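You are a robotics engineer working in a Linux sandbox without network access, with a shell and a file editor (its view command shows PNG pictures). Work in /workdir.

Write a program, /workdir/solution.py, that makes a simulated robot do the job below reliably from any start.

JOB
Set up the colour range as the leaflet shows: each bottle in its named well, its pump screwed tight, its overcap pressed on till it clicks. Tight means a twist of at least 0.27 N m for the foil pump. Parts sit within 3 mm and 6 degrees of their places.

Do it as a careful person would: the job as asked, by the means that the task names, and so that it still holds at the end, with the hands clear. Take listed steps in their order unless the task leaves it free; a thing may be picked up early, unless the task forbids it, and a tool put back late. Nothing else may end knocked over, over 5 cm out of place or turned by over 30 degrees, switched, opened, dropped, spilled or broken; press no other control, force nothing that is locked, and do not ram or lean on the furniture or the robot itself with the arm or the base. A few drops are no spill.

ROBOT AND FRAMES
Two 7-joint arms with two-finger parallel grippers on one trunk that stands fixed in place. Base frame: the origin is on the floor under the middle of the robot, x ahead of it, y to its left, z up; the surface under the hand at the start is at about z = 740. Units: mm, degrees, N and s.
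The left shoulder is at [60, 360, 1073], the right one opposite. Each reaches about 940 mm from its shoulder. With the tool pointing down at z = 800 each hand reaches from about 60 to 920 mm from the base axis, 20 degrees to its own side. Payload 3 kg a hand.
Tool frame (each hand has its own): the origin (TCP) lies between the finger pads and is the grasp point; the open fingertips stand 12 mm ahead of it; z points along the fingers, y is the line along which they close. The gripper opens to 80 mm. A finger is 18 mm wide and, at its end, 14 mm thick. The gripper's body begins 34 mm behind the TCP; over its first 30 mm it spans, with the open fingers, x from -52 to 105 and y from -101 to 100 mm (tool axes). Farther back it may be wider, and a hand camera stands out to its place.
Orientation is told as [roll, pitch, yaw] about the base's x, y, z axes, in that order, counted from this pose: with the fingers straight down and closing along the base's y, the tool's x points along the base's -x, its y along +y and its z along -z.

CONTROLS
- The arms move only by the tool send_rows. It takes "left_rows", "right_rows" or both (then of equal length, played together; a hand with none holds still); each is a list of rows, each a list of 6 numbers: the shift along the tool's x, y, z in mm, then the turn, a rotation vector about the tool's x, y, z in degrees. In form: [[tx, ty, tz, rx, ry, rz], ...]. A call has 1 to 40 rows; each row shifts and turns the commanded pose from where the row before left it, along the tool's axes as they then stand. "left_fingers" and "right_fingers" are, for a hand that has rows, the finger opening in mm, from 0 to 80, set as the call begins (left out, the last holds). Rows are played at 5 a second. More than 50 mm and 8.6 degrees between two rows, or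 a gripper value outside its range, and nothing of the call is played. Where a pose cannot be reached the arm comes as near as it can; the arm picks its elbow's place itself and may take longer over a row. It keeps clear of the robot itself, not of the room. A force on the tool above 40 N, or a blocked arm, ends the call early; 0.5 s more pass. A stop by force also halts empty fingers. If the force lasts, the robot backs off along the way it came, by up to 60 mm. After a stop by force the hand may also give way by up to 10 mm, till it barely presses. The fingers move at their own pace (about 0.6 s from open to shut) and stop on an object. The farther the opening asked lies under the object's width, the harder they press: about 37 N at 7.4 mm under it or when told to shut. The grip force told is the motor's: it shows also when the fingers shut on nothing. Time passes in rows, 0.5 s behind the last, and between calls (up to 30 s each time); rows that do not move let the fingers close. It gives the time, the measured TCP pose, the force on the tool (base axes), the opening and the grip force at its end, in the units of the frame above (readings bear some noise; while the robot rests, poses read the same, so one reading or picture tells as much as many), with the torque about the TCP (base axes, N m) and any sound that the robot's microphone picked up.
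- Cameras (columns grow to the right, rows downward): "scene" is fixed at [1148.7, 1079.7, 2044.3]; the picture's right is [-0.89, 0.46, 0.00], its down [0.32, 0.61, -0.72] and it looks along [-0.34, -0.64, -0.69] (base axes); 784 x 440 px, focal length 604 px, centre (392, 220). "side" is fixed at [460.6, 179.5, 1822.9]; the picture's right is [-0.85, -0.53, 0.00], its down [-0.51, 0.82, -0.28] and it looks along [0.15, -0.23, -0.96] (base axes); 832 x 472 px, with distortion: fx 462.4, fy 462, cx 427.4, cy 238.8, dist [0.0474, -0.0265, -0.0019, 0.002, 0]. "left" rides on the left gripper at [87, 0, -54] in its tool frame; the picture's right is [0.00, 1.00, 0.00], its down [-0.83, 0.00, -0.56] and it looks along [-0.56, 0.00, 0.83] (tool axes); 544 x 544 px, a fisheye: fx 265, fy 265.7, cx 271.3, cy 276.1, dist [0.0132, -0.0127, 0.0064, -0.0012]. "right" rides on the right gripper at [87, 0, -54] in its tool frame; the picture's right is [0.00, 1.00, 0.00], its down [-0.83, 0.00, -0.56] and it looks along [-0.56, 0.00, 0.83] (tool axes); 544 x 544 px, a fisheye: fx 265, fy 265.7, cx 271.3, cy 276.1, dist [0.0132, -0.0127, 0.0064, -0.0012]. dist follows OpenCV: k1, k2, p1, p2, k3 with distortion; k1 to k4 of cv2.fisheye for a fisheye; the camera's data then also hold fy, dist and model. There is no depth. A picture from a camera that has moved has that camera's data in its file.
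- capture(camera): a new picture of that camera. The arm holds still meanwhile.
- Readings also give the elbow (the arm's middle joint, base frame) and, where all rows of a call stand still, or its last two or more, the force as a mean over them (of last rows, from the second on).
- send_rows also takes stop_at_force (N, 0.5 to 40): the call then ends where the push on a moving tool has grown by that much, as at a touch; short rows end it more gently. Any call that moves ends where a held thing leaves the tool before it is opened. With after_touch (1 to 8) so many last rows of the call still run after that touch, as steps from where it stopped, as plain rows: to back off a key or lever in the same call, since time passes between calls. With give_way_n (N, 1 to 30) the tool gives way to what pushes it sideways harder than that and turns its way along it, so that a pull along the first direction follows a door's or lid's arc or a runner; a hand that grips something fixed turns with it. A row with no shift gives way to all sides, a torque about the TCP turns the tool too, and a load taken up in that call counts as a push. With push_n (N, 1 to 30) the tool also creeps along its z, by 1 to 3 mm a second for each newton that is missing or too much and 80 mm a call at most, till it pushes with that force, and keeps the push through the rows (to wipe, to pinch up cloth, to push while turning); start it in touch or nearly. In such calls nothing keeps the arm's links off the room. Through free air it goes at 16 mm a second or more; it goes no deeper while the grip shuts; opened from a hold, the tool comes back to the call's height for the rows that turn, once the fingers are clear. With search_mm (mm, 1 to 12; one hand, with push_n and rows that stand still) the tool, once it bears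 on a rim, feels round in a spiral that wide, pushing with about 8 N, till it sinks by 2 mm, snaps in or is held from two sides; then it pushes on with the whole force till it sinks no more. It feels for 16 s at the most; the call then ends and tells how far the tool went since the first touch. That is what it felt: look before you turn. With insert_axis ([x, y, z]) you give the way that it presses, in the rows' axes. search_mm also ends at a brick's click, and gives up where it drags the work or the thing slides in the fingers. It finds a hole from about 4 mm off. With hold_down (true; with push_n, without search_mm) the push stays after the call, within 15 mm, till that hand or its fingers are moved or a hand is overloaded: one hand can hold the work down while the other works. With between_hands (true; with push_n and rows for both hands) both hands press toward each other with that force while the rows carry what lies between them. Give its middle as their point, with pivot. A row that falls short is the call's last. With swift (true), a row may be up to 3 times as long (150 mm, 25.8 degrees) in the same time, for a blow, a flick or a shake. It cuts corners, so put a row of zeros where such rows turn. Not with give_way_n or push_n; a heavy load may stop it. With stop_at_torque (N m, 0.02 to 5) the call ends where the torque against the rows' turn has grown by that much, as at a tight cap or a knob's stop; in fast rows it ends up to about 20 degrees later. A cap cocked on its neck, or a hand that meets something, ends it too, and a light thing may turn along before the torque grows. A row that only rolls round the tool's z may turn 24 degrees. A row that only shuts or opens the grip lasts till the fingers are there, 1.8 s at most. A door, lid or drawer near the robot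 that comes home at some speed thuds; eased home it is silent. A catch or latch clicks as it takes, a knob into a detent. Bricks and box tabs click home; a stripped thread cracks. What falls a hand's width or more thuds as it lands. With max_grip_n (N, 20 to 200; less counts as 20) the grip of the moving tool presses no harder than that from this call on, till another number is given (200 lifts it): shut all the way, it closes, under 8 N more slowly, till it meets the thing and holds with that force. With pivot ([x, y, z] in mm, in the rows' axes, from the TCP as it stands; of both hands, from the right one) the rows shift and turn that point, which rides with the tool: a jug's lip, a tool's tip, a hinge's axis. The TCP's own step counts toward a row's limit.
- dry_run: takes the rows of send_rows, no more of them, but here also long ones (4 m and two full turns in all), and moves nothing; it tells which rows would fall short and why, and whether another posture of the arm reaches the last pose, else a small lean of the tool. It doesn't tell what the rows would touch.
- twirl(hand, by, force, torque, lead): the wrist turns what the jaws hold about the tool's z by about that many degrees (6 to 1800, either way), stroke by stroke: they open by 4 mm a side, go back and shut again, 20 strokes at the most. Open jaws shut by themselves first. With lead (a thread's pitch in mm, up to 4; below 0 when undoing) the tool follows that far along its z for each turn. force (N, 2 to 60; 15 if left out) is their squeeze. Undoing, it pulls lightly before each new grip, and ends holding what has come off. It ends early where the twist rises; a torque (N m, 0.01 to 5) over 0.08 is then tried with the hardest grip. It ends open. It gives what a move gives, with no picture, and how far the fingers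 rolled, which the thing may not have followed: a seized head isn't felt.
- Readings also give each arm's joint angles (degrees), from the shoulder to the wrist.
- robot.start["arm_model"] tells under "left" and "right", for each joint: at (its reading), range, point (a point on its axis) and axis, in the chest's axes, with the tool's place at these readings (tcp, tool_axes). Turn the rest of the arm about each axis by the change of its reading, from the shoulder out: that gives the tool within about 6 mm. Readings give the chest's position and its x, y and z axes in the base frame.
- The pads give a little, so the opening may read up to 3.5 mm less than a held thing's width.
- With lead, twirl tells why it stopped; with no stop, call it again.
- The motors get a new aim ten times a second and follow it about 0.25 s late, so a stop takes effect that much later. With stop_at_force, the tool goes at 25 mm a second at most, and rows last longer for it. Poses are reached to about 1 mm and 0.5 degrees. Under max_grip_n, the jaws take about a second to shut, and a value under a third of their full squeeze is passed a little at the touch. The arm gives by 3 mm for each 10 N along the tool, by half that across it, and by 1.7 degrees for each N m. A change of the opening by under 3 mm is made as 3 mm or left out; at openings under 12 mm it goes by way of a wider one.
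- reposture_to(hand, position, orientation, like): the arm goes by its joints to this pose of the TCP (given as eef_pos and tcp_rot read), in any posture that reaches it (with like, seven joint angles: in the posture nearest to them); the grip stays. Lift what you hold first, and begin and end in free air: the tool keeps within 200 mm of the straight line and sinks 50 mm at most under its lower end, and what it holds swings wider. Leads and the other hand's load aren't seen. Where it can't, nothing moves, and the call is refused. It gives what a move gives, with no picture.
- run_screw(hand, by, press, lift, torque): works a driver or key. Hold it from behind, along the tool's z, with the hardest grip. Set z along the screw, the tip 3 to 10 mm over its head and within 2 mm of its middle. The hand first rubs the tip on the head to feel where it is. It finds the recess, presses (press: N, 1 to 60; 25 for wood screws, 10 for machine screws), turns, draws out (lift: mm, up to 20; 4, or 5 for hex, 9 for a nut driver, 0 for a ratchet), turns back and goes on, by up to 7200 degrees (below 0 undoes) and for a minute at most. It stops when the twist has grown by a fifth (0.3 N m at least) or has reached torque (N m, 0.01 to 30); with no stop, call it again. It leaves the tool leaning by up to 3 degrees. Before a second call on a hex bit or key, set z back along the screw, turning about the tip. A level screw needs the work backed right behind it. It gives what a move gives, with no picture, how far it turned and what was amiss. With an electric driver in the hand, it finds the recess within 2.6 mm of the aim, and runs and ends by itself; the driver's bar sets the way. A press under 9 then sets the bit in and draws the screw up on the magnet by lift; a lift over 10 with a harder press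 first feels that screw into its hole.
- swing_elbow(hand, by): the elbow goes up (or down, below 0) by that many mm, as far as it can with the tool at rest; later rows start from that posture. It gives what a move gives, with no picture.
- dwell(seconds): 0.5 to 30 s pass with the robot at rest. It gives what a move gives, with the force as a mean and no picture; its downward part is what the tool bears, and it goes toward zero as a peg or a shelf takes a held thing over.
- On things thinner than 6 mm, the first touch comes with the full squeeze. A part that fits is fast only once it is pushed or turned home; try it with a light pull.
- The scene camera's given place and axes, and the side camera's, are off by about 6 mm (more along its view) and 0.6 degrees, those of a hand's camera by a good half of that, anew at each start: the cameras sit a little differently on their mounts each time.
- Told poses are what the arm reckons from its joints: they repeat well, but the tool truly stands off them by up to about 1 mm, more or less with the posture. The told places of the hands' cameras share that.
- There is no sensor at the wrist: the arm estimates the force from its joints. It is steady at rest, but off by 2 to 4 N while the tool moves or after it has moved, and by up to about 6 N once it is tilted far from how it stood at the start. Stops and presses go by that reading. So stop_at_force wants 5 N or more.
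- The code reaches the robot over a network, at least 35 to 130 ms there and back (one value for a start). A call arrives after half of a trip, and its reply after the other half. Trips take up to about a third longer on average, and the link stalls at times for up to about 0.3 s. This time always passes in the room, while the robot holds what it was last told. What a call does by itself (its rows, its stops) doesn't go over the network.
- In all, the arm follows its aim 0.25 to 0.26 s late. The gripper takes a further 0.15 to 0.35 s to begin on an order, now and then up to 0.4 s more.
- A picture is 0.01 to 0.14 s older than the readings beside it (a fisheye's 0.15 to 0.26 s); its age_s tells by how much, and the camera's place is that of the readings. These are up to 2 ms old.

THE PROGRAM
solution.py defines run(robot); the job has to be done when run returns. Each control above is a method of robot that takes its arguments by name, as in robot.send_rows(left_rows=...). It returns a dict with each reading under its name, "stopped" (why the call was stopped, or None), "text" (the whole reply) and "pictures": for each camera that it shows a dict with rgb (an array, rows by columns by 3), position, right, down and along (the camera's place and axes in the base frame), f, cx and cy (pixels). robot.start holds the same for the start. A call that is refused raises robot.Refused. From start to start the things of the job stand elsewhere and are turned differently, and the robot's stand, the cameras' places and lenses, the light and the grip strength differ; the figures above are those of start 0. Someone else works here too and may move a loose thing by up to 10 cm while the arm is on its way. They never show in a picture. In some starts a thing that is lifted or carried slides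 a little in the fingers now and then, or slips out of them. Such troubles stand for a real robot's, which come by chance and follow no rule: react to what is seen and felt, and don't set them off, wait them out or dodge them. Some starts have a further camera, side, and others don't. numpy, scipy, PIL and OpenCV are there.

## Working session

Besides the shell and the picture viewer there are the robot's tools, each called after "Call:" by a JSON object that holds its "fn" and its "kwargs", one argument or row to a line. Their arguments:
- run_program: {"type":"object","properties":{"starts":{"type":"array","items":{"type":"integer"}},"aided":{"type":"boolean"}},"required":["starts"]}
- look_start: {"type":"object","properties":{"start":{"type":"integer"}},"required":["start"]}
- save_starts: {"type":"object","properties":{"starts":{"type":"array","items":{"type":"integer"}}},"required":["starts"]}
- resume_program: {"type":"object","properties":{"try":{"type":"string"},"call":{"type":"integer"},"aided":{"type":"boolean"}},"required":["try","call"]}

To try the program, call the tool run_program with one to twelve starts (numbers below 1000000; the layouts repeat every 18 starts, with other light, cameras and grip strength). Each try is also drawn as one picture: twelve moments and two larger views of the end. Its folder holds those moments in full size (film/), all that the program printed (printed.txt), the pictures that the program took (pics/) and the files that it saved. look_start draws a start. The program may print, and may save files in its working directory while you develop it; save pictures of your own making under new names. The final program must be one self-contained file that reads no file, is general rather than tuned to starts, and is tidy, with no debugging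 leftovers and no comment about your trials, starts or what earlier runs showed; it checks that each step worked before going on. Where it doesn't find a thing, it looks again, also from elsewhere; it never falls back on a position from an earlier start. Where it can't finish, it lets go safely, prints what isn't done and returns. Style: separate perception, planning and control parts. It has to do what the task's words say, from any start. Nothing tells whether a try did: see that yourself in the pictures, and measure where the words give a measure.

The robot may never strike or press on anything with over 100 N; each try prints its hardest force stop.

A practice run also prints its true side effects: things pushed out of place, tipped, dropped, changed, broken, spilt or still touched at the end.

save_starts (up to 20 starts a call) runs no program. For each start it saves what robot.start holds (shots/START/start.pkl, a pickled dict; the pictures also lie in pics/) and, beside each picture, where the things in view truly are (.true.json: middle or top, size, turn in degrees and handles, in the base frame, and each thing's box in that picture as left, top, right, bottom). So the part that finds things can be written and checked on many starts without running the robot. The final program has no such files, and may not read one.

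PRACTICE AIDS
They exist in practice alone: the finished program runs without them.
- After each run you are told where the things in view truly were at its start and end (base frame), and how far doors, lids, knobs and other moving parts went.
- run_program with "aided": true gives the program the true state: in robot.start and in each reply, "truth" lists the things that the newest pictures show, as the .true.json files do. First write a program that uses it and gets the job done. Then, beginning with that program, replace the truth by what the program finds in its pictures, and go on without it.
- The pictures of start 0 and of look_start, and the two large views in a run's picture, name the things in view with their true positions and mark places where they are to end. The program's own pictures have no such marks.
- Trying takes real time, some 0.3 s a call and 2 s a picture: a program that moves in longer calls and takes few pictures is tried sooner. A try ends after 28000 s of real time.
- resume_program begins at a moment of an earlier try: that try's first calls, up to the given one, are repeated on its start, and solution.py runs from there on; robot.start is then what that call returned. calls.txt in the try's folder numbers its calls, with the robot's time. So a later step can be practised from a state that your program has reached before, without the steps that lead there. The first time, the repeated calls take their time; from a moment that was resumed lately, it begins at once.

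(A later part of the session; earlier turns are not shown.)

```bash
cd /workdir; cat src/c1_plan.py src/c2_grips.py
```

```text
# ======================================================================================
# Planning: the arm's kinematics, clearances, and the choice of grips, viewpoints and routes
# ======================================================================================

class Chain:
    """Kinematics of one arm, for many postures at once. Joint angles are in radians."""
    EASY = np.radians([5.0, -5.0, 0.0, 125.0, 0.0, 60.0, -45.0])
    MARGIN = math.radians(8)
    LEAST_BEND = math.radians(34)

    def __init__(self, start, side):
        model = start["arm_model"][side]
        chest = Pose(np.array(start["chest position"], float), np.array(start["chest axes"], float).T)
        self.zero = np.radians(model["at"])
        self.low, self.high = np.radians(model["range"]).T + [[self.MARGIN], [-self.MARGIN]]
        self.low[3] = max(self.low[3], self.LEAST_BEND)
        self.points = chest.outer(model["point"])
        self.axes = unit(np.array(model["axis"]) @ chest.R.T)
        self.skews = np.cross(np.eye(3), self.axes[:, None])
        self.tool = Pose(chest.outer(model["tcp"]),
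                         Rotation.from_matrix(chest.R @ np.array(model["tool_axes"]).T).as_matrix())
        self.roll = np.sign(self.axes[6] @ self.tool.R[:, 2]) * np.radians(np.eye(7)[6])    # of one degree, clockwise

    def room(self, q):
        """How many degrees the tool can still roll counterclockwise, and how many clockwise."""
        return np.sort((np.array([self.low[6], self.high[6]]) - q[6]) / self.roll[6]) * [-1, 1]

    def forward(self, q):
        """The tool's poses, and a point on each joint's axis with that axis."""
        R, shift = np.tile(np.eye(3), (len(q), 1, 1)), np.zeros((len(q), 3))
        points, axes = np.empty((len(q), 7, 3)), np.empty((len(q), 7, 3))
        for i, skew in enumerate(self.skews):
            points[:, i], axes[:, i] = R @ self.points[i] + shift, R @ self.axes[i]
            angle = (q[:, i] - self.zero[i])[:, None, None]
            R = R @ (np.eye(3) + np.sin(angle) * skew + (1 - np.cos(angle)) * (skew @ skew))
            shift = points[:, i] - R @ self.points[i]
        return Pose(R @ self.tool.p + shift, R @ self.tool.R), points, axes

    def solve(self, poses, seed=None):
        """Joint angles for the poses, near the seed if there is one, and which poses are reached."""
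        q = np.array(np.broadcast_to(self.EASY if seed is None else seed, (len(poses.p), 7)))
        if seed is None:
            q = self._descend(poses, q, 16, free=True)[0]
        q, miss = self._descend(poses, q, 16, free=False)
        return q, miss < 1.0

    def _descend(self, poses, q, steps, free):
        """Damped least squares. Left free, the last joint wraps round and the elbow seeks its ease."""
        lever = 300.0
        middle = (self.low[6] + self.high[6]) / 2
        for _ in range(steps):
            tool, points, axes = self.forward(q)
            twist = Rotation.from_matrix(poses.R @ tool.R.transpose(0, 2, 1)).as_rotvec()
            error = np.concatenate([(poses.p - tool.p) / lever, twist], 1)
            miss = np.linalg.norm(error, axis=1) * lever
            if miss.max() < 0.05:
                break
            columns = np.concatenate([np.cross(axes, tool.p[:, None] - points) / lever, axes], 2)
            jacobian = columns.transpose(0, 2, 1)
            ease = (self.EASY - q) * [0, 0, 0.2, 0, 0.03, 0, 0] * free
            rest = error[..., None] - jacobian @ ease[..., None]
            step = (columns @ np.linalg.solve(jacobian @ columns + 1e-3 * np.eye(6), rest))[..., 0] + ease
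            q = q + step * np.minimum(1, 0.5 / (np.abs(step).max(1, keepdims=True) + 1e-9))
            if free:
                q[:, 6] = (q[:, 6] - middle + math.pi) % math.tau + middle - math.pi
                q[:, :6] = np.clip(q[:, :6], self.low[:6], self.high[:6])
            else:
                q = np.clip(q, self.low, self.high)
        return q, miss

    def strain(self, q):
        """How awkward each posture is: near a joint's stop, or with the wrist almost straight."""
        room = np.degrees(np.minimum(q - self.low, self.high - q))
        degrees = np.degrees(q)
        return ((np.clip(25 - room, 0, None) / 10) ** 2).sum(1) + \
            (np.clip(np.abs(degrees[:, 2]) - 35, 0, None) / 20) ** 2 + \
            (np.clip(np.abs(degrees[:, 4]) - 80, 0, None) / 20) ** 2 + \
            (np.clip(np.abs(degrees[:, 5] - 85) - 62, 0, None) / 8) ** 2

    def limb_points(self, q):
        """Points along the middle of the forearm and the wrist."""
        points = self.forward(q)[1]
        share = np.linspace(0, 1, 8)[:, None]
        return np.concatenate([points[:, 3:4] * (1 - share) + points[:, 5:6] * share, points[:, 6:7]], 1)


class Margin(NamedTuple):
    beside: float
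    above: float
    above_ground: float


TIGHT, NEAR, WIDE = Margin(2, 1, 1), Margin(6, 3, 1), Margin(14, 5, 1)
RESTING, ROOMY, LIMB = Margin(32, 20, 1), Margin(32, 28, 45), Margin(70, 62, 62)
TRAVEL = Margin(32, 25, 165)    # high enough to pass over a bottle wherever it may have been put


class Relief:
    """Height maps of everything on the table, each grown by a margin."""
    CELL, CORNER, SIZE = 2.0, np.array([-200.0, -1000.0]), (1000, 800)

    def __init__(self, world, parts):
        self.table = world.station.p[2] + TABLE.top
        self.mat = world.station.outer(MAT.corners)
        hulls = world.fixed_hulls() + [hull for part in parts for hull in part.hulls()]
        self.hulls = sorted(hulls, key=lambda hull: hull[:, 2].max())
        self.maps = {}

    def _draw(self, margin):
        heights = np.full(self.SIZE, self.table + margin.above_ground, np.float32)
        layers = [(self.mat, margin.above_ground)] + [(hull, margin.above) for hull in self.hulls]
        for hull, above in sorted(layers, key=lambda layer: layer[0][:, 2].max() + layer[1]):
            grown = (hull[:, None] + margin.beside * heading(np.arange(0, 360, 22.5))).reshape(-1, 3)
            cells = np.round((grown[:, :2] - self.CORNER) / self.CELL).astype(np.int32)
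            cv2.fillConvexPoly(heights, cv2.convexHull(cells), float(hull[:, 2].max() + above))
        return heights

    def gap(self, points, margin):
        """How high each set of points stands over the relief; below 0 it is in the way."""
        if margin not in self.maps:
            self.maps[margin] = self._draw(margin)
        cells = np.rint((points[..., :2] - self.CORNER) / self.CELL).astype(np.intp)
        heights = self.maps[margin][np.clip(cells[..., 1], 0, self.SIZE[0] - 1),
                                    np.clip(cells[..., 0], 0, self.SIZE[1] - 1)]
        return (points[..., 2] - heights).min(-1)


def hand_points(opening, load=None):
    """Points all over the hand and what it holds, in the tool's frame."""
    clouds = []
    for block in finger_blocks(opening) + HAND_BLOCKS:
        spacing = 13 if block[2][1] > -100 else 26
        points = grid(*(np.linspace(a, b, math.ceil((b - a) / spacing) + 1) for a, b in block))
        low, high = np.array(block).T
        clouds.append(points[((points == low) | (points == high)).any(1)])
    if load is not None:
        for a, b, *radii in load.shape.sections:
            along = np.linspace(a, b, math.ceil((b - a) / 20) + 1)
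            clouds.append(load.rings(along, np.full(len(along), max(radii)), 8).reshape(-1, 3))
    return np.concatenate(clouds)


class Stop(NamedTuple):
    """A pose for one hand, the posture that reaches it, and how much speaks against it."""
    side: str
    pose: Pose
    q: np.ndarray
    cost: float


class Wish(NamedTuple):
    """A point to look at, and where the camera should be as seen from it."""
    target: np.ndarray
    azimuth: float
    elevation: float
    distance: float


class Planner:
    """Chooses poses that an arm reaches, and that the hand can come down to and leave upward."""
    PARK = {"left": (330.0, 470.0, 1190.0), "right": (330.0, -430.0, 1190.0)}

    def __init__(self, start):
        self.chains = {side: Chain(start, side) for side in SIDES}

    def rate(self, side, poses, relief, opening, rise=0.0):
        """The cost of each pose (infinite where it cannot be had) and its posture."""
        chain = self.chains[side]
        cost, q = np.full(len(poses.p), np.inf), np.zeros((len(poses.p), 7))
        points = poses.outer(hand_points(opening))
        free = np.flatnonzero(relief.gap(points, TIGHT) >= 0)
        if not len(free):
            return cost, q
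        poses, points = poses.at(free), points[free]
        q[free], reached = chain.solve(poses)
        lift = np.maximum(np.broadcast_to(rise, cost.shape)[free], -relief.gap(points, TRAVEL))
        raised, reached_above = chain.solve(poses.raised(lift), q[free])
        clear = relief.gap(chain.limb_points(q[free]), LIMB) >= 0
        crowding = 6.0 * (relief.gap(points, NEAR) < 0) + 1.5 * (relief.gap(points, WIDE) < 0)
        strain = np.maximum(chain.strain(q[free]), chain.strain(raised))
        cost[free] = np.where(reached & reached_above & clear, crowding + strain, np.inf)
        return cost, q

    def best(self, side, poses, relief, opening, now, extra=0.0, rise=0.0):
        """The best of the poses, or None; those near the posture that the arm has now are preferred."""
        cost, q = self.rate(side, poses, relief, opening, rise)
        cost = cost + extra + 0.5 * np.abs(q - now).max(1)
        index = int(cost.argmin())
        return Stop(side, poses.at(index), q[index], cost[index]) if np.isfinite(cost[index]) else None

    def parking(self, side):
        pose = Pose(np.array([self.PARK[side]]), frame(-UP, heading([180.0])))
        return Stop(side, pose.at(0), self.chains[side].solve(pose)[0][0], 0.0)

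    def upright(self, side, place, relief, opening, now):
        """The best upright pose at the place, or None."""
        poses = Pose(np.tile(place, (24, 1)), frame(-UP, heading(np.arange(24) * 15.0)))
        return self.best(side, poses, relief, opening, now)

    def wound_back(self, stop):
        """The same stop, with the wrist rolled counterclockwise as far as it goes."""
        chain = self.chains[stop.side]
        back = chain.room(stop.q)[0] - 10
        return stop._replace(pose=Pose(stop.pose.p, stop.pose.R @ turn(UP, -back)), q=stop.q - back * chain.roll)

    def elbow_up(self, side, pose, now):
        """If the elbow has strayed far to one side, the posture in which it is up again at the same pose."""
        seed = np.r_[now[0] + now[2], now[1], 0.0, now[3:]]
        (q,), (reached,) = self.chains[side].solve(Pose(pose.p[None], pose.R[None]), seed)
        return q if reached and abs(now[2]) - abs(q[2]) > math.radians(30) else None

    def swing(self, side, pose, now, pivot, relief, opening):
        """How far the hand can swing each way round an upright axis through the pivot."""
        chain, angles = self.chains[side], np.arange(-110.0, 111.0, 5.0)
        poses = Pose(pivot + turn(UP, angles) @ (pose.p - pivot), turn(UP, angles) @ pose.R)
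        q, reached = chain.solve(poses, now + np.outer(angles * pose.R[2, 2], chain.roll))
        free = reached & (np.abs(q - now)[:, :6].max(1) < 0.45) & (relief.gap(chain.limb_points(q), LIMB) >= 0) & \
            (relief.gap(poses.outer(hand_points(opening)), NEAR) >= 0)
        return (min(-5.0, angles[~free & (angles < 0)].max(initial=-115) + 5),
                max(5.0, angles[~free & (angles > 0)].min(initial=115) - 5))

    def viewpoint(self, side, relief, blinds, wish, now, load, opening):
        """A pose for the hand's camera as near to the wished one as can be, with none of the blinds in sight."""
        swing, climb, stretch, aim = grid((0, -25, 25, -50, 50, -90, 90, -135, 135, 180), (0, -12, 14, 28),
                                          (1, 1.25, 1.55, 2), (8, -10, 26)).T
        out, steep = heading(wish.azimuth + swing), np.minimum(wish.elevation + climb, 86)
        rays = np.cos(np.radians(steep))[:, None] * out + np.sin(np.radians(steep))[:, None] * UP
        eyes = wish.target + (wish.distance * stretch)[:, None] * rays
        R = frame(-UP, out) @ turn([0, 1, 0], steep - CAMERA_DIP - aim)
        poses = Pose(eyes - R @ CAMERA_AT, R)
        sight = wish.target + rays[:, None] * np.arange(25.0, 300.0, 6.0)[:, None]
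        extra = np.abs(swing) / 20 + np.abs(climb) / 12 + 4 * (stretch - 1) + np.abs(aim - 8) / 30 + \
            4.0 * (blinds.gap(sight, NEAR) < 0) + 3.0 * (blinds.gap(sight, WIDE) < 0)
        extra[relief.gap(poses.outer(hand_points(opening, load)), ROOMY) < 0] = np.inf
        wanted = np.argsort(extra)[:200]
        return self.best(side, poses.at(wanted), relief, opening, now, extra[wanted])

    def routes(self, start, q, stop, relief, body):
        """Ways from above the start to above the stop, clear of everything: the direct one first."""
        chain = self.chains[stop.side]
        ends = Pose(np.array([start.p, stop.pose.p]), np.array([start.R, stop.pose.R]))
        ends = ends.raised(np.maximum(0, -relief.gap(ends.outer(body), TRAVEL)))
        (first, last), _ = chain.solve(ends, np.array([q, stop.q]))
        halfway = (first + last) / 2
        drawn_in = np.r_[halfway[0], Chain.EASY[1:6], halfway[6]]
        for postures in ((first, last), (first, drawn_in, last)):
            legs = [np.linspace(a, b, math.ceil(np.degrees(np.abs(b - a)).max() / 2.5) + 2)
                    for a, b in itertools.pairwise(postures)]
            joints = np.concatenate(legs)
            path = chain.forward(joints)[0]
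            share = np.linspace(0, 1, len(joints))[:, None]
            path = path.shifted((ends.p[0] - path.p[0]) * (1 - share) + (ends.p[1] - path.p[-1]) * share)
            path.R[[0, -1]] = ends.R
            lack = np.maximum(-relief.gap(path.outer(body), TRAVEL), -relief.gap(chain.limb_points(joints), LIMB))
            lack = ndimage.maximum_filter1d(np.maximum(lack, 0), 3)
            lift = np.minimum(np.maximum.accumulate(lack), np.maximum.accumulate(lack[::-1])[::-1])
            path = path.raised(lift)
            if lift.max() < 250 and chain.solve(path, joints)[1].all():
                yield path


class Fit(NamedTuple):
    """How the fingers take a shape."""
    height: float       # of the tool over its foot, in an untilted grip
    lowest: float       # how near to its foot they may come
    width: float
    opening: float
    squeezes: tuple     # gently first, so that the part finds its place between them


FITS = {BOTTLE: Fit(118.0, 106.5, 22.4, 42.0, (20.0, 200.0)), PUMP: Fit(18.0, 4.5, 27.0, 41.0, (20.0, 200.0)),
        CAP: Fit(16.0, 4.5, 23.0, 37.0, (20.0,))}
BY_BODY = FITS[BOTTLE]._replace(width=36.4, opening=54.0, squeezes=(20.0,))
BY_ENDS = FITS[CAP]._replace(width=CAP.top)
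SPINS = np.arange(0.0, 360.0, 15.0)


class Grip(NamedTuple):
    """A way to hold a part: where it then is in the tool's frame, how the fingers take it, and what speaks against it."""
    held: Part
    fit: Fit
    cost: float


def grip_across(shape, tilt, along, fit, cost):
    """A grip across the axis, so far from the foot. Untilted, the hand comes from the top; tilted, it spares the ground."""
    sine, cosine = math.sin(math.radians(tilt)), math.cos(math.radians(tilt))
    ahead = max(0.0, FINGER_AHEAD * abs(sine) + FINGER_HALF * abs(cosine) + 2.5 - shape.radius) * (abs(tilt) >= 45)
    axis = np.array([sine, 0.0, -cosine])
    foot = ahead * np.array([np.sign(tilt) * cosine, 0.0, abs(sine)]) - along * axis
    return Grip(Part(shape, foot, axis), fit, cost + abs(tilt) / 60)


def usual_grip(shape, tilt):
    """A grip in which the part can be put together with the others."""
    fit, slant = FITS[shape], math.radians(abs(tilt))
    along = fit.lowest + FINGER_AHEAD * abs(math.cos(slant)) + FINGER_HALF * math.sin(slant) if tilt else fit.height
    return grip_across(shape, tilt, along if abs(tilt) <= 90 else shape.top - along, fit, 2.0 * (shape is PUMP and tilt != 0))


def both_ways(*tilts):
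    return [sign * tilt for tilt in tilts for sign in (1, -1)]


def grips_for(shape):
    """The usual grips, and those that only serve to get a part out of an awkward place."""
    grips = [usual_grip(shape, tilt) for tilt in [0] + both_ways(15, 30, 45, 52, 60, 68, 75, 90)]
    if shape is BOTTLE:
        grips += [grip_across(BOTTLE, tilt, 30.0, BY_BODY, 3.0) for tilt in both_ways(90, 105, 120)]
    if shape is CAP:
        grips += [usual_grip(CAP, tilt) for tilt in both_ways(105, 120, 135)]
        grips += [grip_across(CAP, tilt, along, FITS[CAP], 3.0) for tilt in both_ways(75, 105) for along in (7.0, 21.0)]
        grips += [Grip(Part(CAP, np.array([aside, -sign * CAP.top / 2, 6.5]), np.array([0.0, sign, 0.0])), BY_ENDS,
                       4.0 + abs(aside) / 3) for sign in (1, -1) for aside in (0.0, 5.0, -5.0)]
    return grips


def holding(helds, part):
    """The tool's poses in which each of the held parts coincides with the part: a full turn round its axis."""
    axes, feet = np.array([held.axis for held in helds]), np.array([held.foot for held in helds])
    R = frame(part.axis, across(part.axis)) @ turn(UP, SPINS) @ np.swapaxes(frame(axes, across(axes)), 1, 2)[:, None]
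    return Pose((part.foot - (R @ feet[:, None, :, None])[..., 0]).reshape(-1, 3), R.reshape(-1, 3, 3))


def aligned(pose, held, part):
    """The pose nearest to the given one in which the held part coincides with the part."""
    axis = pose.R @ held.axis
    R = turn(np.cross(axis, part.axis), angle_between(axis, part.axis)) @ pose.R
    return Pose(part.foot - R @ held.foot, R)


class Transfer(NamedTuple):
    """One hand takes a part in a grip and brings it to a goal."""
    part: Part
    goal: Part
    grip: Grip
    pick: Stop
    cost: float


def cheapest(choices):
    return min(filter(None, choices), key=lambda choice: choice.cost, default=None)


class Handling:
    """Plans how parts get from where they are to where they belong, if need be by way of a free spot on the mat."""
    SPOTS = grid(np.arange(-175, 70, 30), np.arange(-110, 380, 30), [0])

    def __init__(self, planner, world):
        self.planner, self.world = planner, world

    def _rate(self, side, grips, part, relief):
        """Poses, costs and postures, by grip and by spin, for having the part where it is."""
        poses = holding([grip.held for grip in grips], part)
        openings = np.repeat([grip.fit.opening for grip in grips], len(SPINS))
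        cost, q = np.full(len(poses.p), np.inf), np.zeros((len(poses.p), 7))
        rise = -relief.gap(np.vstack(part.hulls()), TRAVEL)
        for opening in set(openings):
            level = np.flatnonzero((openings == opening) & (np.abs(poses.R[:, 2, 1]) < 0.05))
            if len(level):
                cost[level], q[level] = self.planner.rate(side, poses.at(level), relief, opening, rise)
        return poses, cost.reshape(len(grips), -1), q.reshape(len(grips), -1, 7)

    def _grip_costs(self, side, part, relief):
        return self._rate(side, grips_for(part.shape), part, relief)[1].min(1)

    def pick_cost(self, part, relief):
        own = [grip.cost for grip in grips_for(part.shape)]
        return min((self._grip_costs(side, part, relief) + own).min() for side in SIDES)

    def transfer(self, part, goals, at_part, at_goal, penalties=itertools.repeat(0.0)):
        """The cheapest way for one hand to bring the part to one of the goals, or None."""
        choices = []
        for side in SIDES:
            grips = grips_for(part.shape)
            grips = list(itertools.compress(grips, np.isfinite(self._grip_costs(side, part, at_part))))
            if not grips:
                continue
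            own = np.array([grip.cost for grip in grips])
            poses, picks, q_pick = self._rate(side, grips, part, at_part)
            for goal, penalty in zip(goals, penalties):
                _, puts, q_put = self._rate(side, grips, goal, at_goal)
                cost = (picks + own[:, None])[:, :, None] + puts[:, None] + \
                    0.5 * np.abs(q_pick[:, :, None] - q_put[:, None]).max(-1)
                i, j, k = np.unravel_index(cost.argmin(), cost.shape)
                if np.isfinite(cost[i, j, k]):
                    pick = Stop(side, poses.at(i * len(SPINS) + j), q_pick[i, j], picks[i, j])
                    choices.append(Transfer(part, goal, grips[i], pick, cost[i, j, k] + penalty))
        return cheapest(choices)

    def put(self, side, held, goal, relief, now):
        """The best stop at which a hand has what it holds at the goal, or None."""
        poses, cost, q = self._rate(side, [Grip(held, FITS[held.shape], 0.0)], goal, relief)
        cost = cost[0] + 0.5 * np.abs(q[0] - now).max(1)
        index = int(cost.argmin())
        return Stop(side, poses.at(index), q[0, index], cost[index]) if np.isfinite(cost[index]) else None

    def free_spots(self, part, shun):
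        """A few spots of the mat, as far from the other parts and from each other as can be."""
        local = self.SPOTS[~PLINTH.holds(self.SPOTS, 55) & ~RACK.holds(self.SPOTS, 100)]
        spots = self.world.station.outer(local)
        room = np.minimum(130, 0.6 * part.distance(spots) + 30)
        free = np.ones(len(spots), bool)
        for other in self.world.parts + [well.finished()[0] for well in self.world.wells]:
            if other is not part:
                room = np.minimum(room, other.distance(spots) + 45 * (other.lying or other.shape is CAP))
                free &= other.distance(spots) > (170 if other in shun else other.shape.radius + 28)
        chosen = []
        for spot in spots[free][np.argsort((0.05 * np.abs(local[:, 1]) - room)[free], kind="stable")]:
            if len(chosen) < 6 and all(np.linalg.norm(spot - other) > 75 for other in chosen):
                chosen.append(spot)
        return chosen

    def rests(self, part, relief, shun=()):
        """Ways for the part to rest on the mat, clear of everything, or in the rack."""
        ways = [(False, 0)] * (part.shape is not PUMP and part.oriented)
        ways += [(True, angle) for angle in range(0, 360, 45)] * (part.shape is not BOTTLE or part.lying)
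        rests = []
        for spot, (lying, angle) in itertools.product(self.free_spots(part, shun), ways):
            rest = at_rest(self.world, part.shape, lying, [*spot[:2], angle])
            core = rest.point(np.linspace(rest.shape.bottom, rest.shape.top, 12)) + 2 * UP
            if relief.gap(core, RESTING) >= 0 and MAT.holds(self.world.station.inner(core), -15).all():
                rests.append(rest)
        return rests + [Part(PUMP, slot) for slot in self.world.free_slots() if part.shape is PUMP]

    def refuge(self, side, held, pose, now, relief):
        """The rest, upright if it can be, at which a hand best sets down what it holds."""
        rests = self.rests(held.carried_by(pose), relief)
        rests += [Part(CAP, rest.point(CAP.top), -UP) for rest in rests if rest.shape is CAP and not rest.lying]
        stops = [(self.put(side, held, rest, relief, now), rest) for rest in rests]
        costs = [(stop.cost + 8.0 * (1 - rest.axis[2]), index) for index, (stop, rest) in enumerate(stops) if stop]
        if not costs:
            raise Trouble(f"there is no free spot for the {held}")
        return stops[min(costs)[1]][1]

    def detour(self, part, goal, now, later, at_goal, shun=()):
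        """The first leg of a way to the goal by a free spot, with the cost of both legs; or None."""
        own = np.array([grip.cost for grip in grips_for(part.shape)])
        ends = {side: self._grip_costs(side, goal, at_goal) + own for side in SIDES}
        rests = self.rests(part, now, shun)
        onward = [min(40.0, *((self._grip_costs(side, rest, later) + ends[side]).min() for side in SIDES)) + 2.0 * rest.lying
                  for rest in rests]
        return self.transfer(part, rests, now, now, onward)
```

```bash
cd /workdir; cat src/d_control.py src/e1_crew.py src/e2_eyes.py
```

```text
# ======================================================================================
# Control: moving one hand, and feeling with it
# ======================================================================================

class Link:
    """The robot, its latest readings, and the snaps that it has heard."""

    def __init__(self, robot):
        self.robot = robot
        self.readings = robot.start
        self.snaps = 0

    def call(self, control, **arguments):
        try:
            self.readings = getattr(self.robot, control)(**arguments)
        except self.robot.Refused as refusal:
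            raise Trouble(f"{control} was refused: {refusal}") from refusal
        sounds = [line for line in self.readings["text"].splitlines() if line.startswith("heard")]
        self.snaps += any("snap" in line or "click" in line for line in sounds)
        return self.readings


def rows_through(places, turns):
    """One row for each step from pose to pose."""
    back = turns[:-1].inv()
    return np.c_[back.apply(np.diff(places, axis=0)), (back * turns[1:]).as_rotvec(degrees=True)].tolist()


def rows_along(path, step, sweep=7.5):
    """Rows that follow a path evenly, each at most so many mm and degrees long."""
    turns = Rotation.from_matrix(path.R)
    lengths = np.maximum(np.linalg.norm(np.diff(path.p, axis=0), axis=1) / step,
                         np.degrees((turns[:-1].inv() * turns[1:]).magnitude()) / sweep)
    marks = np.r_[0, np.cumsum(lengths + 1e-6)]
    even = np.linspace(0, marks[-1], math.ceil(marks[-1]) + 1)
    places = np.stack([np.interp(even, marks, column) for column in path.p.T], 1)
    return rows_through(places, Slerp(marks, turns)(even))


def line(start, end):
    return Pose(np.array([start.p, end.p]), np.array([start.R, end.R]))


class Hand:
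    """One arm with its gripper. It keeps count of its aim, the pose that the rows build on."""
    DOWNWARD = np.diag([-1.0, 1.0, -1.0])
    STILL = [0.0] * 6
    FAST, BRISK, CAREFUL, GENTLE = 32.0, 22.0, 12.0, 4.0    # mm a row
    TOUCH = 7.0
    STIFFNESS = 1.9     # N for each mm that the aim lies within something

    def __init__(self, link, side):
        self.link, self.side = link, side
        self.load = None    # what it holds, in the tool's frame
        self.aim = self.pose
        self.pressing = False

    def _reading(self, name):
        return self.link.readings[f"{self.side}_{name}"]

    @property
    def pose(self):
        R = Rotation.from_euler("xyz", self._reading("tcp_rot"), degrees=True).as_matrix() @ self.DOWNWARD
        return Pose(np.array(self._reading("eef_pos"), float), R)

    @property
    def joints(self):
        return np.radians(self._reading("joint angles"))

    @property
    def width(self):
        return self._reading("width")

    @property
    def push(self):
        """How hard the tool pushes downward."""
        return self._reading("ft_force")[2]

    @property
    def squeezing(self):
        return self._reading("grip_force") > 6 and self.width > 8

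    def play(self, rows, fingers=None, **options):
        """Plays rows and tells why they were stopped, if they were."""
        if fingers is not None:
            options[f"{self.side}_fingers"] = float(fingers)
        for first in range(0, len(rows), 40):
            some = rows[first:first + 40]
            stopped = self.link.call("send_rows", **{f"{self.side}_rows": some}, **options)["stopped"]
            self._move_aim(some, stopped)
            self.check_hold()
            if stopped:
                return stopped
        return None

    def _move_aim(self, rows, stopped):
        """The aim follows the rows. A stop sets it to the tool's pose, and in free air it drifts toward that."""
        (p, R), pose = self.aim, self.pose
        for row in rows:
            p, R = p + R @ row[:3], R @ Rotation.from_rotvec(row[3:], degrees=True).as_matrix()
        share = 1.0 if stopped else 0.0 if self.pressing else 0.3 if np.linalg.norm(pose.p - p) < 6 else 1.0
        self.aim = Pose(p + share * (pose.p - p), Slerp([0, 1], Rotation.from_matrix([R, pose.R]))(share).as_matrix())

    def check_hold(self):
        if self.load is not None and not self.squeezing:
            raise Trouble(f"the {self.load} slipped out of the {self.side} hand")

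    def rest(self, seconds=0.5):
        self.link.call("dwell", seconds=seconds)
        self.check_hold()

    def picture(self):
        """A picture of the hand's camera, taken at rest."""
        self.rest()
        return self.link.robot.capture(camera=self.side)["pictures"][self.side]

    def follow(self, path, step, fingers=None):
        """Goes along a path through free air."""
        stopped = self.play(rows_along(path, step), fingers)
        if stopped or np.linalg.norm(self.pose.p - path.p[-1]) > 8:
            raise Trouble(f"the {self.side} arm did not get through: {stopped}")

    def move(self, pose, step=CAREFUL, fingers=None):
        self.follow(line(self.aim, pose), step, fingers)

    def can_follow(self, path, last):
        keep = np.unique(np.linspace(0, len(path.p) - 1, 30).round().astype(int))
        rows = rows_through(np.vstack([self.aim.p, path.p[keep], last.p]),
                            Rotation.from_matrix([self.aim.R, *path.R[keep], last.R]))
        return "fall short" not in self.link.robot.dry_run(**{f"{self.side}_rows": rows})["text"]

    def travel(self, path, fingers=None):
        """Straight up to the path's start, and along it."""
        if path.p[0, 2] - self.aim.p[2] > 1:
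            self.move(path.at(0), self.BRISK)
        onward = Pose(np.vstack([self.aim.p, path.p[1:]]), np.vstack([self.aim.R[None], path.R[1:]]))
        self.follow(onward, self.FAST, fingers)

    def reposture(self, pose, q):
        angles = Rotation.from_matrix(pose.R @ self.DOWNWARD).as_euler("xyz", degrees=True)
        self.link.call("reposture_to", hand=self.side, position=pose.p.tolist(), orientation=angles.tolist(),
                       like=np.degrees(q).tolist())
        self.aim = self.pose
        self.check_hold()

    def shift(self, by, step=GENTLE, wait=0, **options):
        """Shifts the aim by a vector of the base frame, whatever the tool meets."""
        return self.play(rows_along(line(self.aim, self.aim.shifted(by)), step) + [self.STILL] * wait, **options)

    def sink(self, point):
        """Goes down to a point, or till it touches; tells how far above the point it stays."""
        self.pressing = True
        for _ in range(5):
            before = self.pose.p[2]
            stopped = self.shift(point - self.aim.p, 5.0, wait=1, stop_at_force=self.TOUCH)
            short = self.pose.p[2] - point[2]
            if not stopped or short < 4.5 or before - self.pose.p[2] < 1:
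                break
        self.ease()
        return short

    def ease(self):
        """Stops pressing."""
        lean = self.pose.p - self.aim.p
        if self.pressing and lean[2] > 1.5:
            self.shift(lean, 6.0)
        self.pressing = False

    def shut(self, *limits):
        """Closes the fingers, with each of the limits to their squeeze in turn."""
        for limit in limits:
            self.play([self.STILL] * 4, fingers=0, max_grip_n=limit)

    def open(self, opening):
        self.load = None
        self.play([self.STILL] * 4, fingers=opening)

    def bear_down(self, spot, push, lowest):
        """Presses downward till the force reads that much, and keeps the tool over the spot meanwhile."""
        self.pressing = True
        for _ in range(7):
            lack, aside = push - self.push, (spot - self.pose.p) * [1, 1, 0]
            if -3 < lack < 1.5 and np.linalg.norm(aside) < 1.8:
                return
            if self.pose.p[2] < lowest or self.pose.p[2] - self.aim.p[2] > 32:
                raise Trouble(f"the {self.side} hand finds nothing firm to press on")
            self.shift(0.8 * aside - np.clip(lack / self.STIFFNESS, -4, 9) * UP, wait=1)

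    def roll(self, angle, step, lead=0.0, **options):
        """Rolls the tool clockwise round its own axis, and advances it by the lead for each turn."""
        count = math.ceil(abs(angle) / step)
        return self.play([[0, 0, lead * angle / count / 360, 0, 0, angle / count]] * count, **options)

    def rub(self, pivot, swing, radius):
        """Presses lightly and spirals outward, swinging to and fro round the pivot so that friction drags nothing along.

        Tells how far the tool sank meanwhile.
        """
        height, (low, high) = self.pose.p[2], swing
        self.pressing = True
        self.shift((height - 3.2 - self.aim.p[2]) * UP)
        upright = angle_between(self.aim.R[:, 2], -UP) < 2
        travelled = np.arange(41) * (18.0 if upright else 8.0) + high - 2 * low
        R = turn(-self.aim.R[:, 2] if upright else UP, low + np.abs(travelled % (2 * (high - low)) - (high - low)))
        out = radius * np.sqrt(np.linspace(0, 1, 41))
        places = pivot + R @ (self.aim.p - pivot) + out[:, None] * heading(out / radius * 950)
        self.play(rows_through(places, Rotation.from_matrix(R @ self.aim.R)))
        self.ease()
        return height - self.pose.p[2]


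# ======================================================================================
# The job: getting about, looking, handling, and the order of the work
# ======================================================================================

class Arms:
    """Both arms: one works while the other keeps out of its way."""

    def __init__(self, robot):
        self.link = Link(robot)
        self.hands = {side: Hand(self.link, side) for side in SIDES}
        self.planner = Planner(robot.start)
        self.world = None
        self.active = "left"

    def relief(self, without=()):
        return Relief(self.world, [part for part in self.world.parts if part not in without])

    def use(self, side):
        if self.active != side:
            self.park(SIDES[1 - SIDES.index(side)])
            self.active = side
        return self.hands[side]

    def park(self, side):
        stop = self.planner.parking(side)
        if np.linalg.norm(self.hands[side].pose.p - stop.pose.p) > 10 and not self._travel(stop):
            self.rise(self.hands[side], 90)
            self.hands[side].reposture(stop.pose, stop.q)

    def rise(self, hand, more=0.0):
        """Straight up, clear of everything."""
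        lack = more - self.relief().gap(hand.pose.outer(hand_points(hand.width, hand.load)), TRAVEL)
        if lack > 1:
            hand.shift(lack * UP, Hand.BRISK)

    def straighten(self, hand):
        """Brings an elbow that has strayed sideways up again, so that it keeps off the walls."""
        if self.planner.elbow_up(hand.side, hand.pose, hand.joints) is not None:
            self.rise(hand, 40)
            q = self.planner.elbow_up(hand.side, hand.pose, hand.joints)
            if q is not None:
                hand.reposture(hand.pose, q)

    def _travel(self, stop, opening=None):
        hand = self.hands[stop.side]
        self.straighten(hand)
        body = hand_points(max(hand.width, opening or 0), hand.load)
        for path in self.planner.routes(hand.aim, hand.joints, stop, self.relief(), body):
            if hand.can_follow(path, stop.pose):
                hand.travel(path, opening)
                return True
        return False

    def go_above(self, stop, opening=None):
        """Brings a hand over a stop, at a height that is clear of everything; if need be, by way of its parking place."""
        hand = self.use(stop.side)
        if not self._travel(stop, opening):
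            self.park(stop.side)
            hand.reposture(*self.planner.parking(stop.side)[1:3])
            if not self._travel(stop, opening):
                raise Trouble(f"no route for the {stop.side} arm")
        return hand


class Eyes:
    """Takes views with the hands' cameras, and keeps the world up to date with them."""
    # Viewpoints: a target in the station's frame, then the camera's azimuth, elevation and distance from it.
    PLINTH_VIEWS = (((0, 0, 0), 180, 62, 330), ((0, 30, 0), 110, 55, 290), ((0, 10, 0), 180, 85, 250),
                    ((0, 20, 0), 240, 58, 280), ((0, 40, 0), 160, 40, 350))
    NEAR_VIEWS = (((200, 60, 60), 170, 40, 400), ((-110, 160, -15), 180, 70, 290))
    FAR_VIEWS = (((-110, 400, -15), 180, 70, 290), ((-40, 340, -15), 100, 52, 340), ((30, 500, -15), 180, 70, 290),
                 ((130, 380, -15), 180, 68, 300), ((70, 180, -15), 180, 72, 290), ((-50, 290, -15), 250, 55, 320))
    RACK_VIEWS = (((-117, 300, 100), 180, 55, 220), ((-110, 60, -15), 180, 75, 290))
    USUAL_AREA, WHOLE_AREA = Box(-225, 330, -200, 640, 0), Box(-225, 400, -640, 640, 0)
    # The certainty from which on a part counts as found, standing and lying.
    SURE = {BOTTLE: (0.14, 0.21), PUMP: (0.14, 0.16), CAP: (0.2, 0.15)}
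    STILL_THERE, SLID = 0.10, 0.13

    def __init__(self, arms):
        self.arms = arms
        self.mounts = {side: np.zeros(6) for side in SIDES}
        self.white = None
        self.tours_left = 10

    @property
    def world(self):
        return self.arms.world

    def view(self, hand):
        view = View(hand.picture(), hand.pose, hand.width, hand.load)
        view.pose = view.mounted(self.mounts[hand.side])
        return view

    def fit(self, part, views, reach):
        """The part where the views show it, with an eye to what hides it; and its certainty."""
        standing_pump = part.shape is PUMP and not part.lying
        floor = part.foot[2] if standing_pump else self.world.ground(part.middle)
        return refit(part, views, reach, self.world.parts, floor - 1)

    def look(self, wish, sides=SIDES, subject=None):
        """A view from about the wished place, by the hand that can best take it; None if none can."""
        arms = self.arms
        relief, blinds = arms.relief(), arms.relief(without=[subject])
        stops = [arms.planner.viewpoint(hand.side, relief, blinds, wish, hand.joints, hand.load, hand.width)
                 for hand in map(arms.hands.get, sides)]
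        stop = min(filter(None, stops), key=lambda stop: stop.cost + 4 * (stop.side != arms.active), default=None)
        if stop is None:
            return None
        hand = arms.go_above(stop)
        if np.linalg.norm(hand.pose.p - stop.pose.p) > 5:
            hand.move(stop.pose, Hand.CAREFUL + 3)
        return self.view(hand)

    def looks(self, wishes, sides=SIDES, subject=None):
        return list(filter(None, (self.look(wish, sides, subject) for wish in wishes)))

    def tour(self, side, spots, swing=0.0):
        """Views by one hand; the right one takes them mirrored."""
        station, sign = self.world.station, 1 if side == "left" else -1
        return self.looks([Wish(station.outer(np.array(target) * [1, sign, 1]),
                                bearing(station.R[:, 0]) + sign * (azimuth + swing), elevation, distance)
                           for target, azimuth, elevation, distance in spots], [side])

    def find_station(self):
        """Finds the station roughly, in the first pictures or else in new ones from over the table."""
        arms = self.arms
        views = [View(picture, arms.hands[name].pose if name in SIDES else None)
                 for name, picture in arms.link.robot.start["pictures"].items()]
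        station = locate_station(views)
        for hand, _ in itertools.product(arms.hands.values(), range(3)):
            if station is None:
                hand.move(Pose(hand.aim.p + 15 * UP, hand.aim.R @ turn([0, 1, 0], 12.0)))
                views.append(self.view(hand))
                station = locate_station(views)
        if station is None:
            raise Stuck("the plinth with the wells is not to be seen")
        arms.world = World(station)

    def get_bearings(self):
        """Surveys the table; if that fails, again from other sides."""
        self.find_station()
        for swing in (0, 20, -20):
            try:
                return self.survey(swing)
            except Trouble as trouble:
                print(f"{trouble}; looking anew")
        raise Stuck("the table cannot be made out")

    def survey(self, swing):
        """Measures the station and the cameras' mounts, and finds the leaflet and the parts."""
        near = {"right": self.tour("right", self.PLINTH_VIEWS, swing)}
        wide = {"right": self.tour("right", self.RACK_VIEWS, swing)}
        near["left"] = self.tour("left", self.PLINTH_VIEWS, swing)
        wide["left"] = self.tour("left", self.NEAR_VIEWS + self.FAR_VIEWS, swing)
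        station, self.mounts, misfits = calibrate(self.world.station, near)
        if np.median(misfits) > 0.8:
            raise Trouble("the plinth's edges do not fit the pictures")
        for side in SIDES:
            for view in near[side] + wide[side]:
                view.pose = view.mounted(self.mounts[side])
        views = near["right"] + wide["right"] + near["left"] + wide["left"]
        self.arms.world = world = World(station)
        world.leaflet = locate_leaflet(station, near["right"][::2] + near["left"][::2] + wide["left"][::5])
        self.white = white_point(world, views)
        for shape in SHAPES:
            self.note(shape, views, self.USUAL_AREA)

    def note(self, shape, views, area):
        """Adds to the world as many of the missing parts of that shape as the views surely show."""
        world = self.world
        for lying in (shape is CAP, shape is not CAP):
            if not world.missing(shape):
                break
            if shape is PUMP and not lying:
                found = sorted((self.fit(Part(PUMP, slot), views, 3.0) for slot in world.free_slots()), key=lambda fit: -fit[1])
            else:
                found = find_parts(world, shape, lying, views, area, world.missing(shape))
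            for part, certainty in found:
                if certainty > self.SURE[shape][lying] and world.missing(shape):
                    part.oriented = shape is not CAP or not lying
                    part.tints = tint_misfit(part, views, self.white) if shape is BOTTLE else None
                    world.loose.append(part)
        name_bottles(world)

    def search(self, shape, near=None):
        """Looks for the missing parts of a shape: round the place where one went missing, then everywhere."""
        station = self.world.station
        if near is not None and self.world.missing(shape):
            x, y, _ = np.clip(station.inner(near), [-170, -600, 0], [120, 600, 0])
            views = self.looks(Wish(station.outer([x, y, MAT.top] + 45 * heading(azimuth)), azimuth, 68, 300)
                               for azimuth in (90.0, 160.0, 200.0, 270.0))
            self.note(shape, views, Box(x - 170, x + 170, y - 170, y + 170, 0))
        views = []
        for swing in (0, 35):
            for side in SIDES:
                if self.world.missing(shape) and self.tours_left:
                    self.tours_left -= 1
                    views += self.tour(side, self.PLINTH_VIEWS[1:4] + self.RACK_VIEWS + self.FAR_VIEWS, swing)
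                    self.note(shape, views, self.WHOLE_AREA)

    def confirm(self, part, views, reach=6.0):
        """Corrects a loose part's place by the views. If it is not there, it counts as missing."""
        fitted, quality = self.fit(part, views, reach)
        if quality < self.STILL_THERE:
            self.world.loose.remove(part)
            raise Gone(part)
        part.move_to(fitted)

    def measure(self, well, views, least=STILL_THERE):
        """Corrects the place of what stands in a well, and tells whether its top part is to be seen there."""
        shift, certainty = refit_stack(well, views, self.world.parts, self.world.station.p[2] - 1)
        for part in well.parts:
            part.foot = part.foot + shift
        return certainty > least

    def check_well(self, well, hand):
        """Looks whether a well's top part stands there, if need be from more sides. A clear bottle hardly shows."""
        top = well.parts[-1]
        if not self.measure(well, [self.view(hand)]) and top.colour != "clear":
            wishes = [Wish(top.point(top.shape.top - 15), azimuth, 50, 170) for azimuth in (135, 180, 225)]
            views = self.looks(wishes, [hand.side], top)
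            if views and not self.measure(well, views, self.STILL_THERE / 2):
                raise well.lose()

    def check_grip(self, hand, views):
        """Corrects where the load sits in the fingers. That it slid down is believed sooner than any other shift."""
        held, gain = refit_held(hand.load, views)
        down = -hand.pose.R[2]
        slide = (held.middle - hand.load.middle) @ down
        if gain > self.SLID:
            hand.load.move_to(held)
        elif slide > 2.5:
            hand.load.foot = hand.load.foot + slide * down

    def orient(self, cap):
        """Looks at a lying overcap from both ends, till it is plain which one is open."""
        views = []
        for swing, elevation in ((0, 70), (22, 66), (-22, 74), (8, 62)):
            views += self.looks((Wish(cap.middle, bearing(cap.axis) + end + swing, elevation, 165) for end in (0, 180)),
                                subject=cap)
            self.confirm(cap, views)
            vote = foot_is_open(cap, views)
            if abs(vote) > 0.32 / len(views):
                break
        if vote < 0:
            cap.turn_round()
        cap.oriented = True
```

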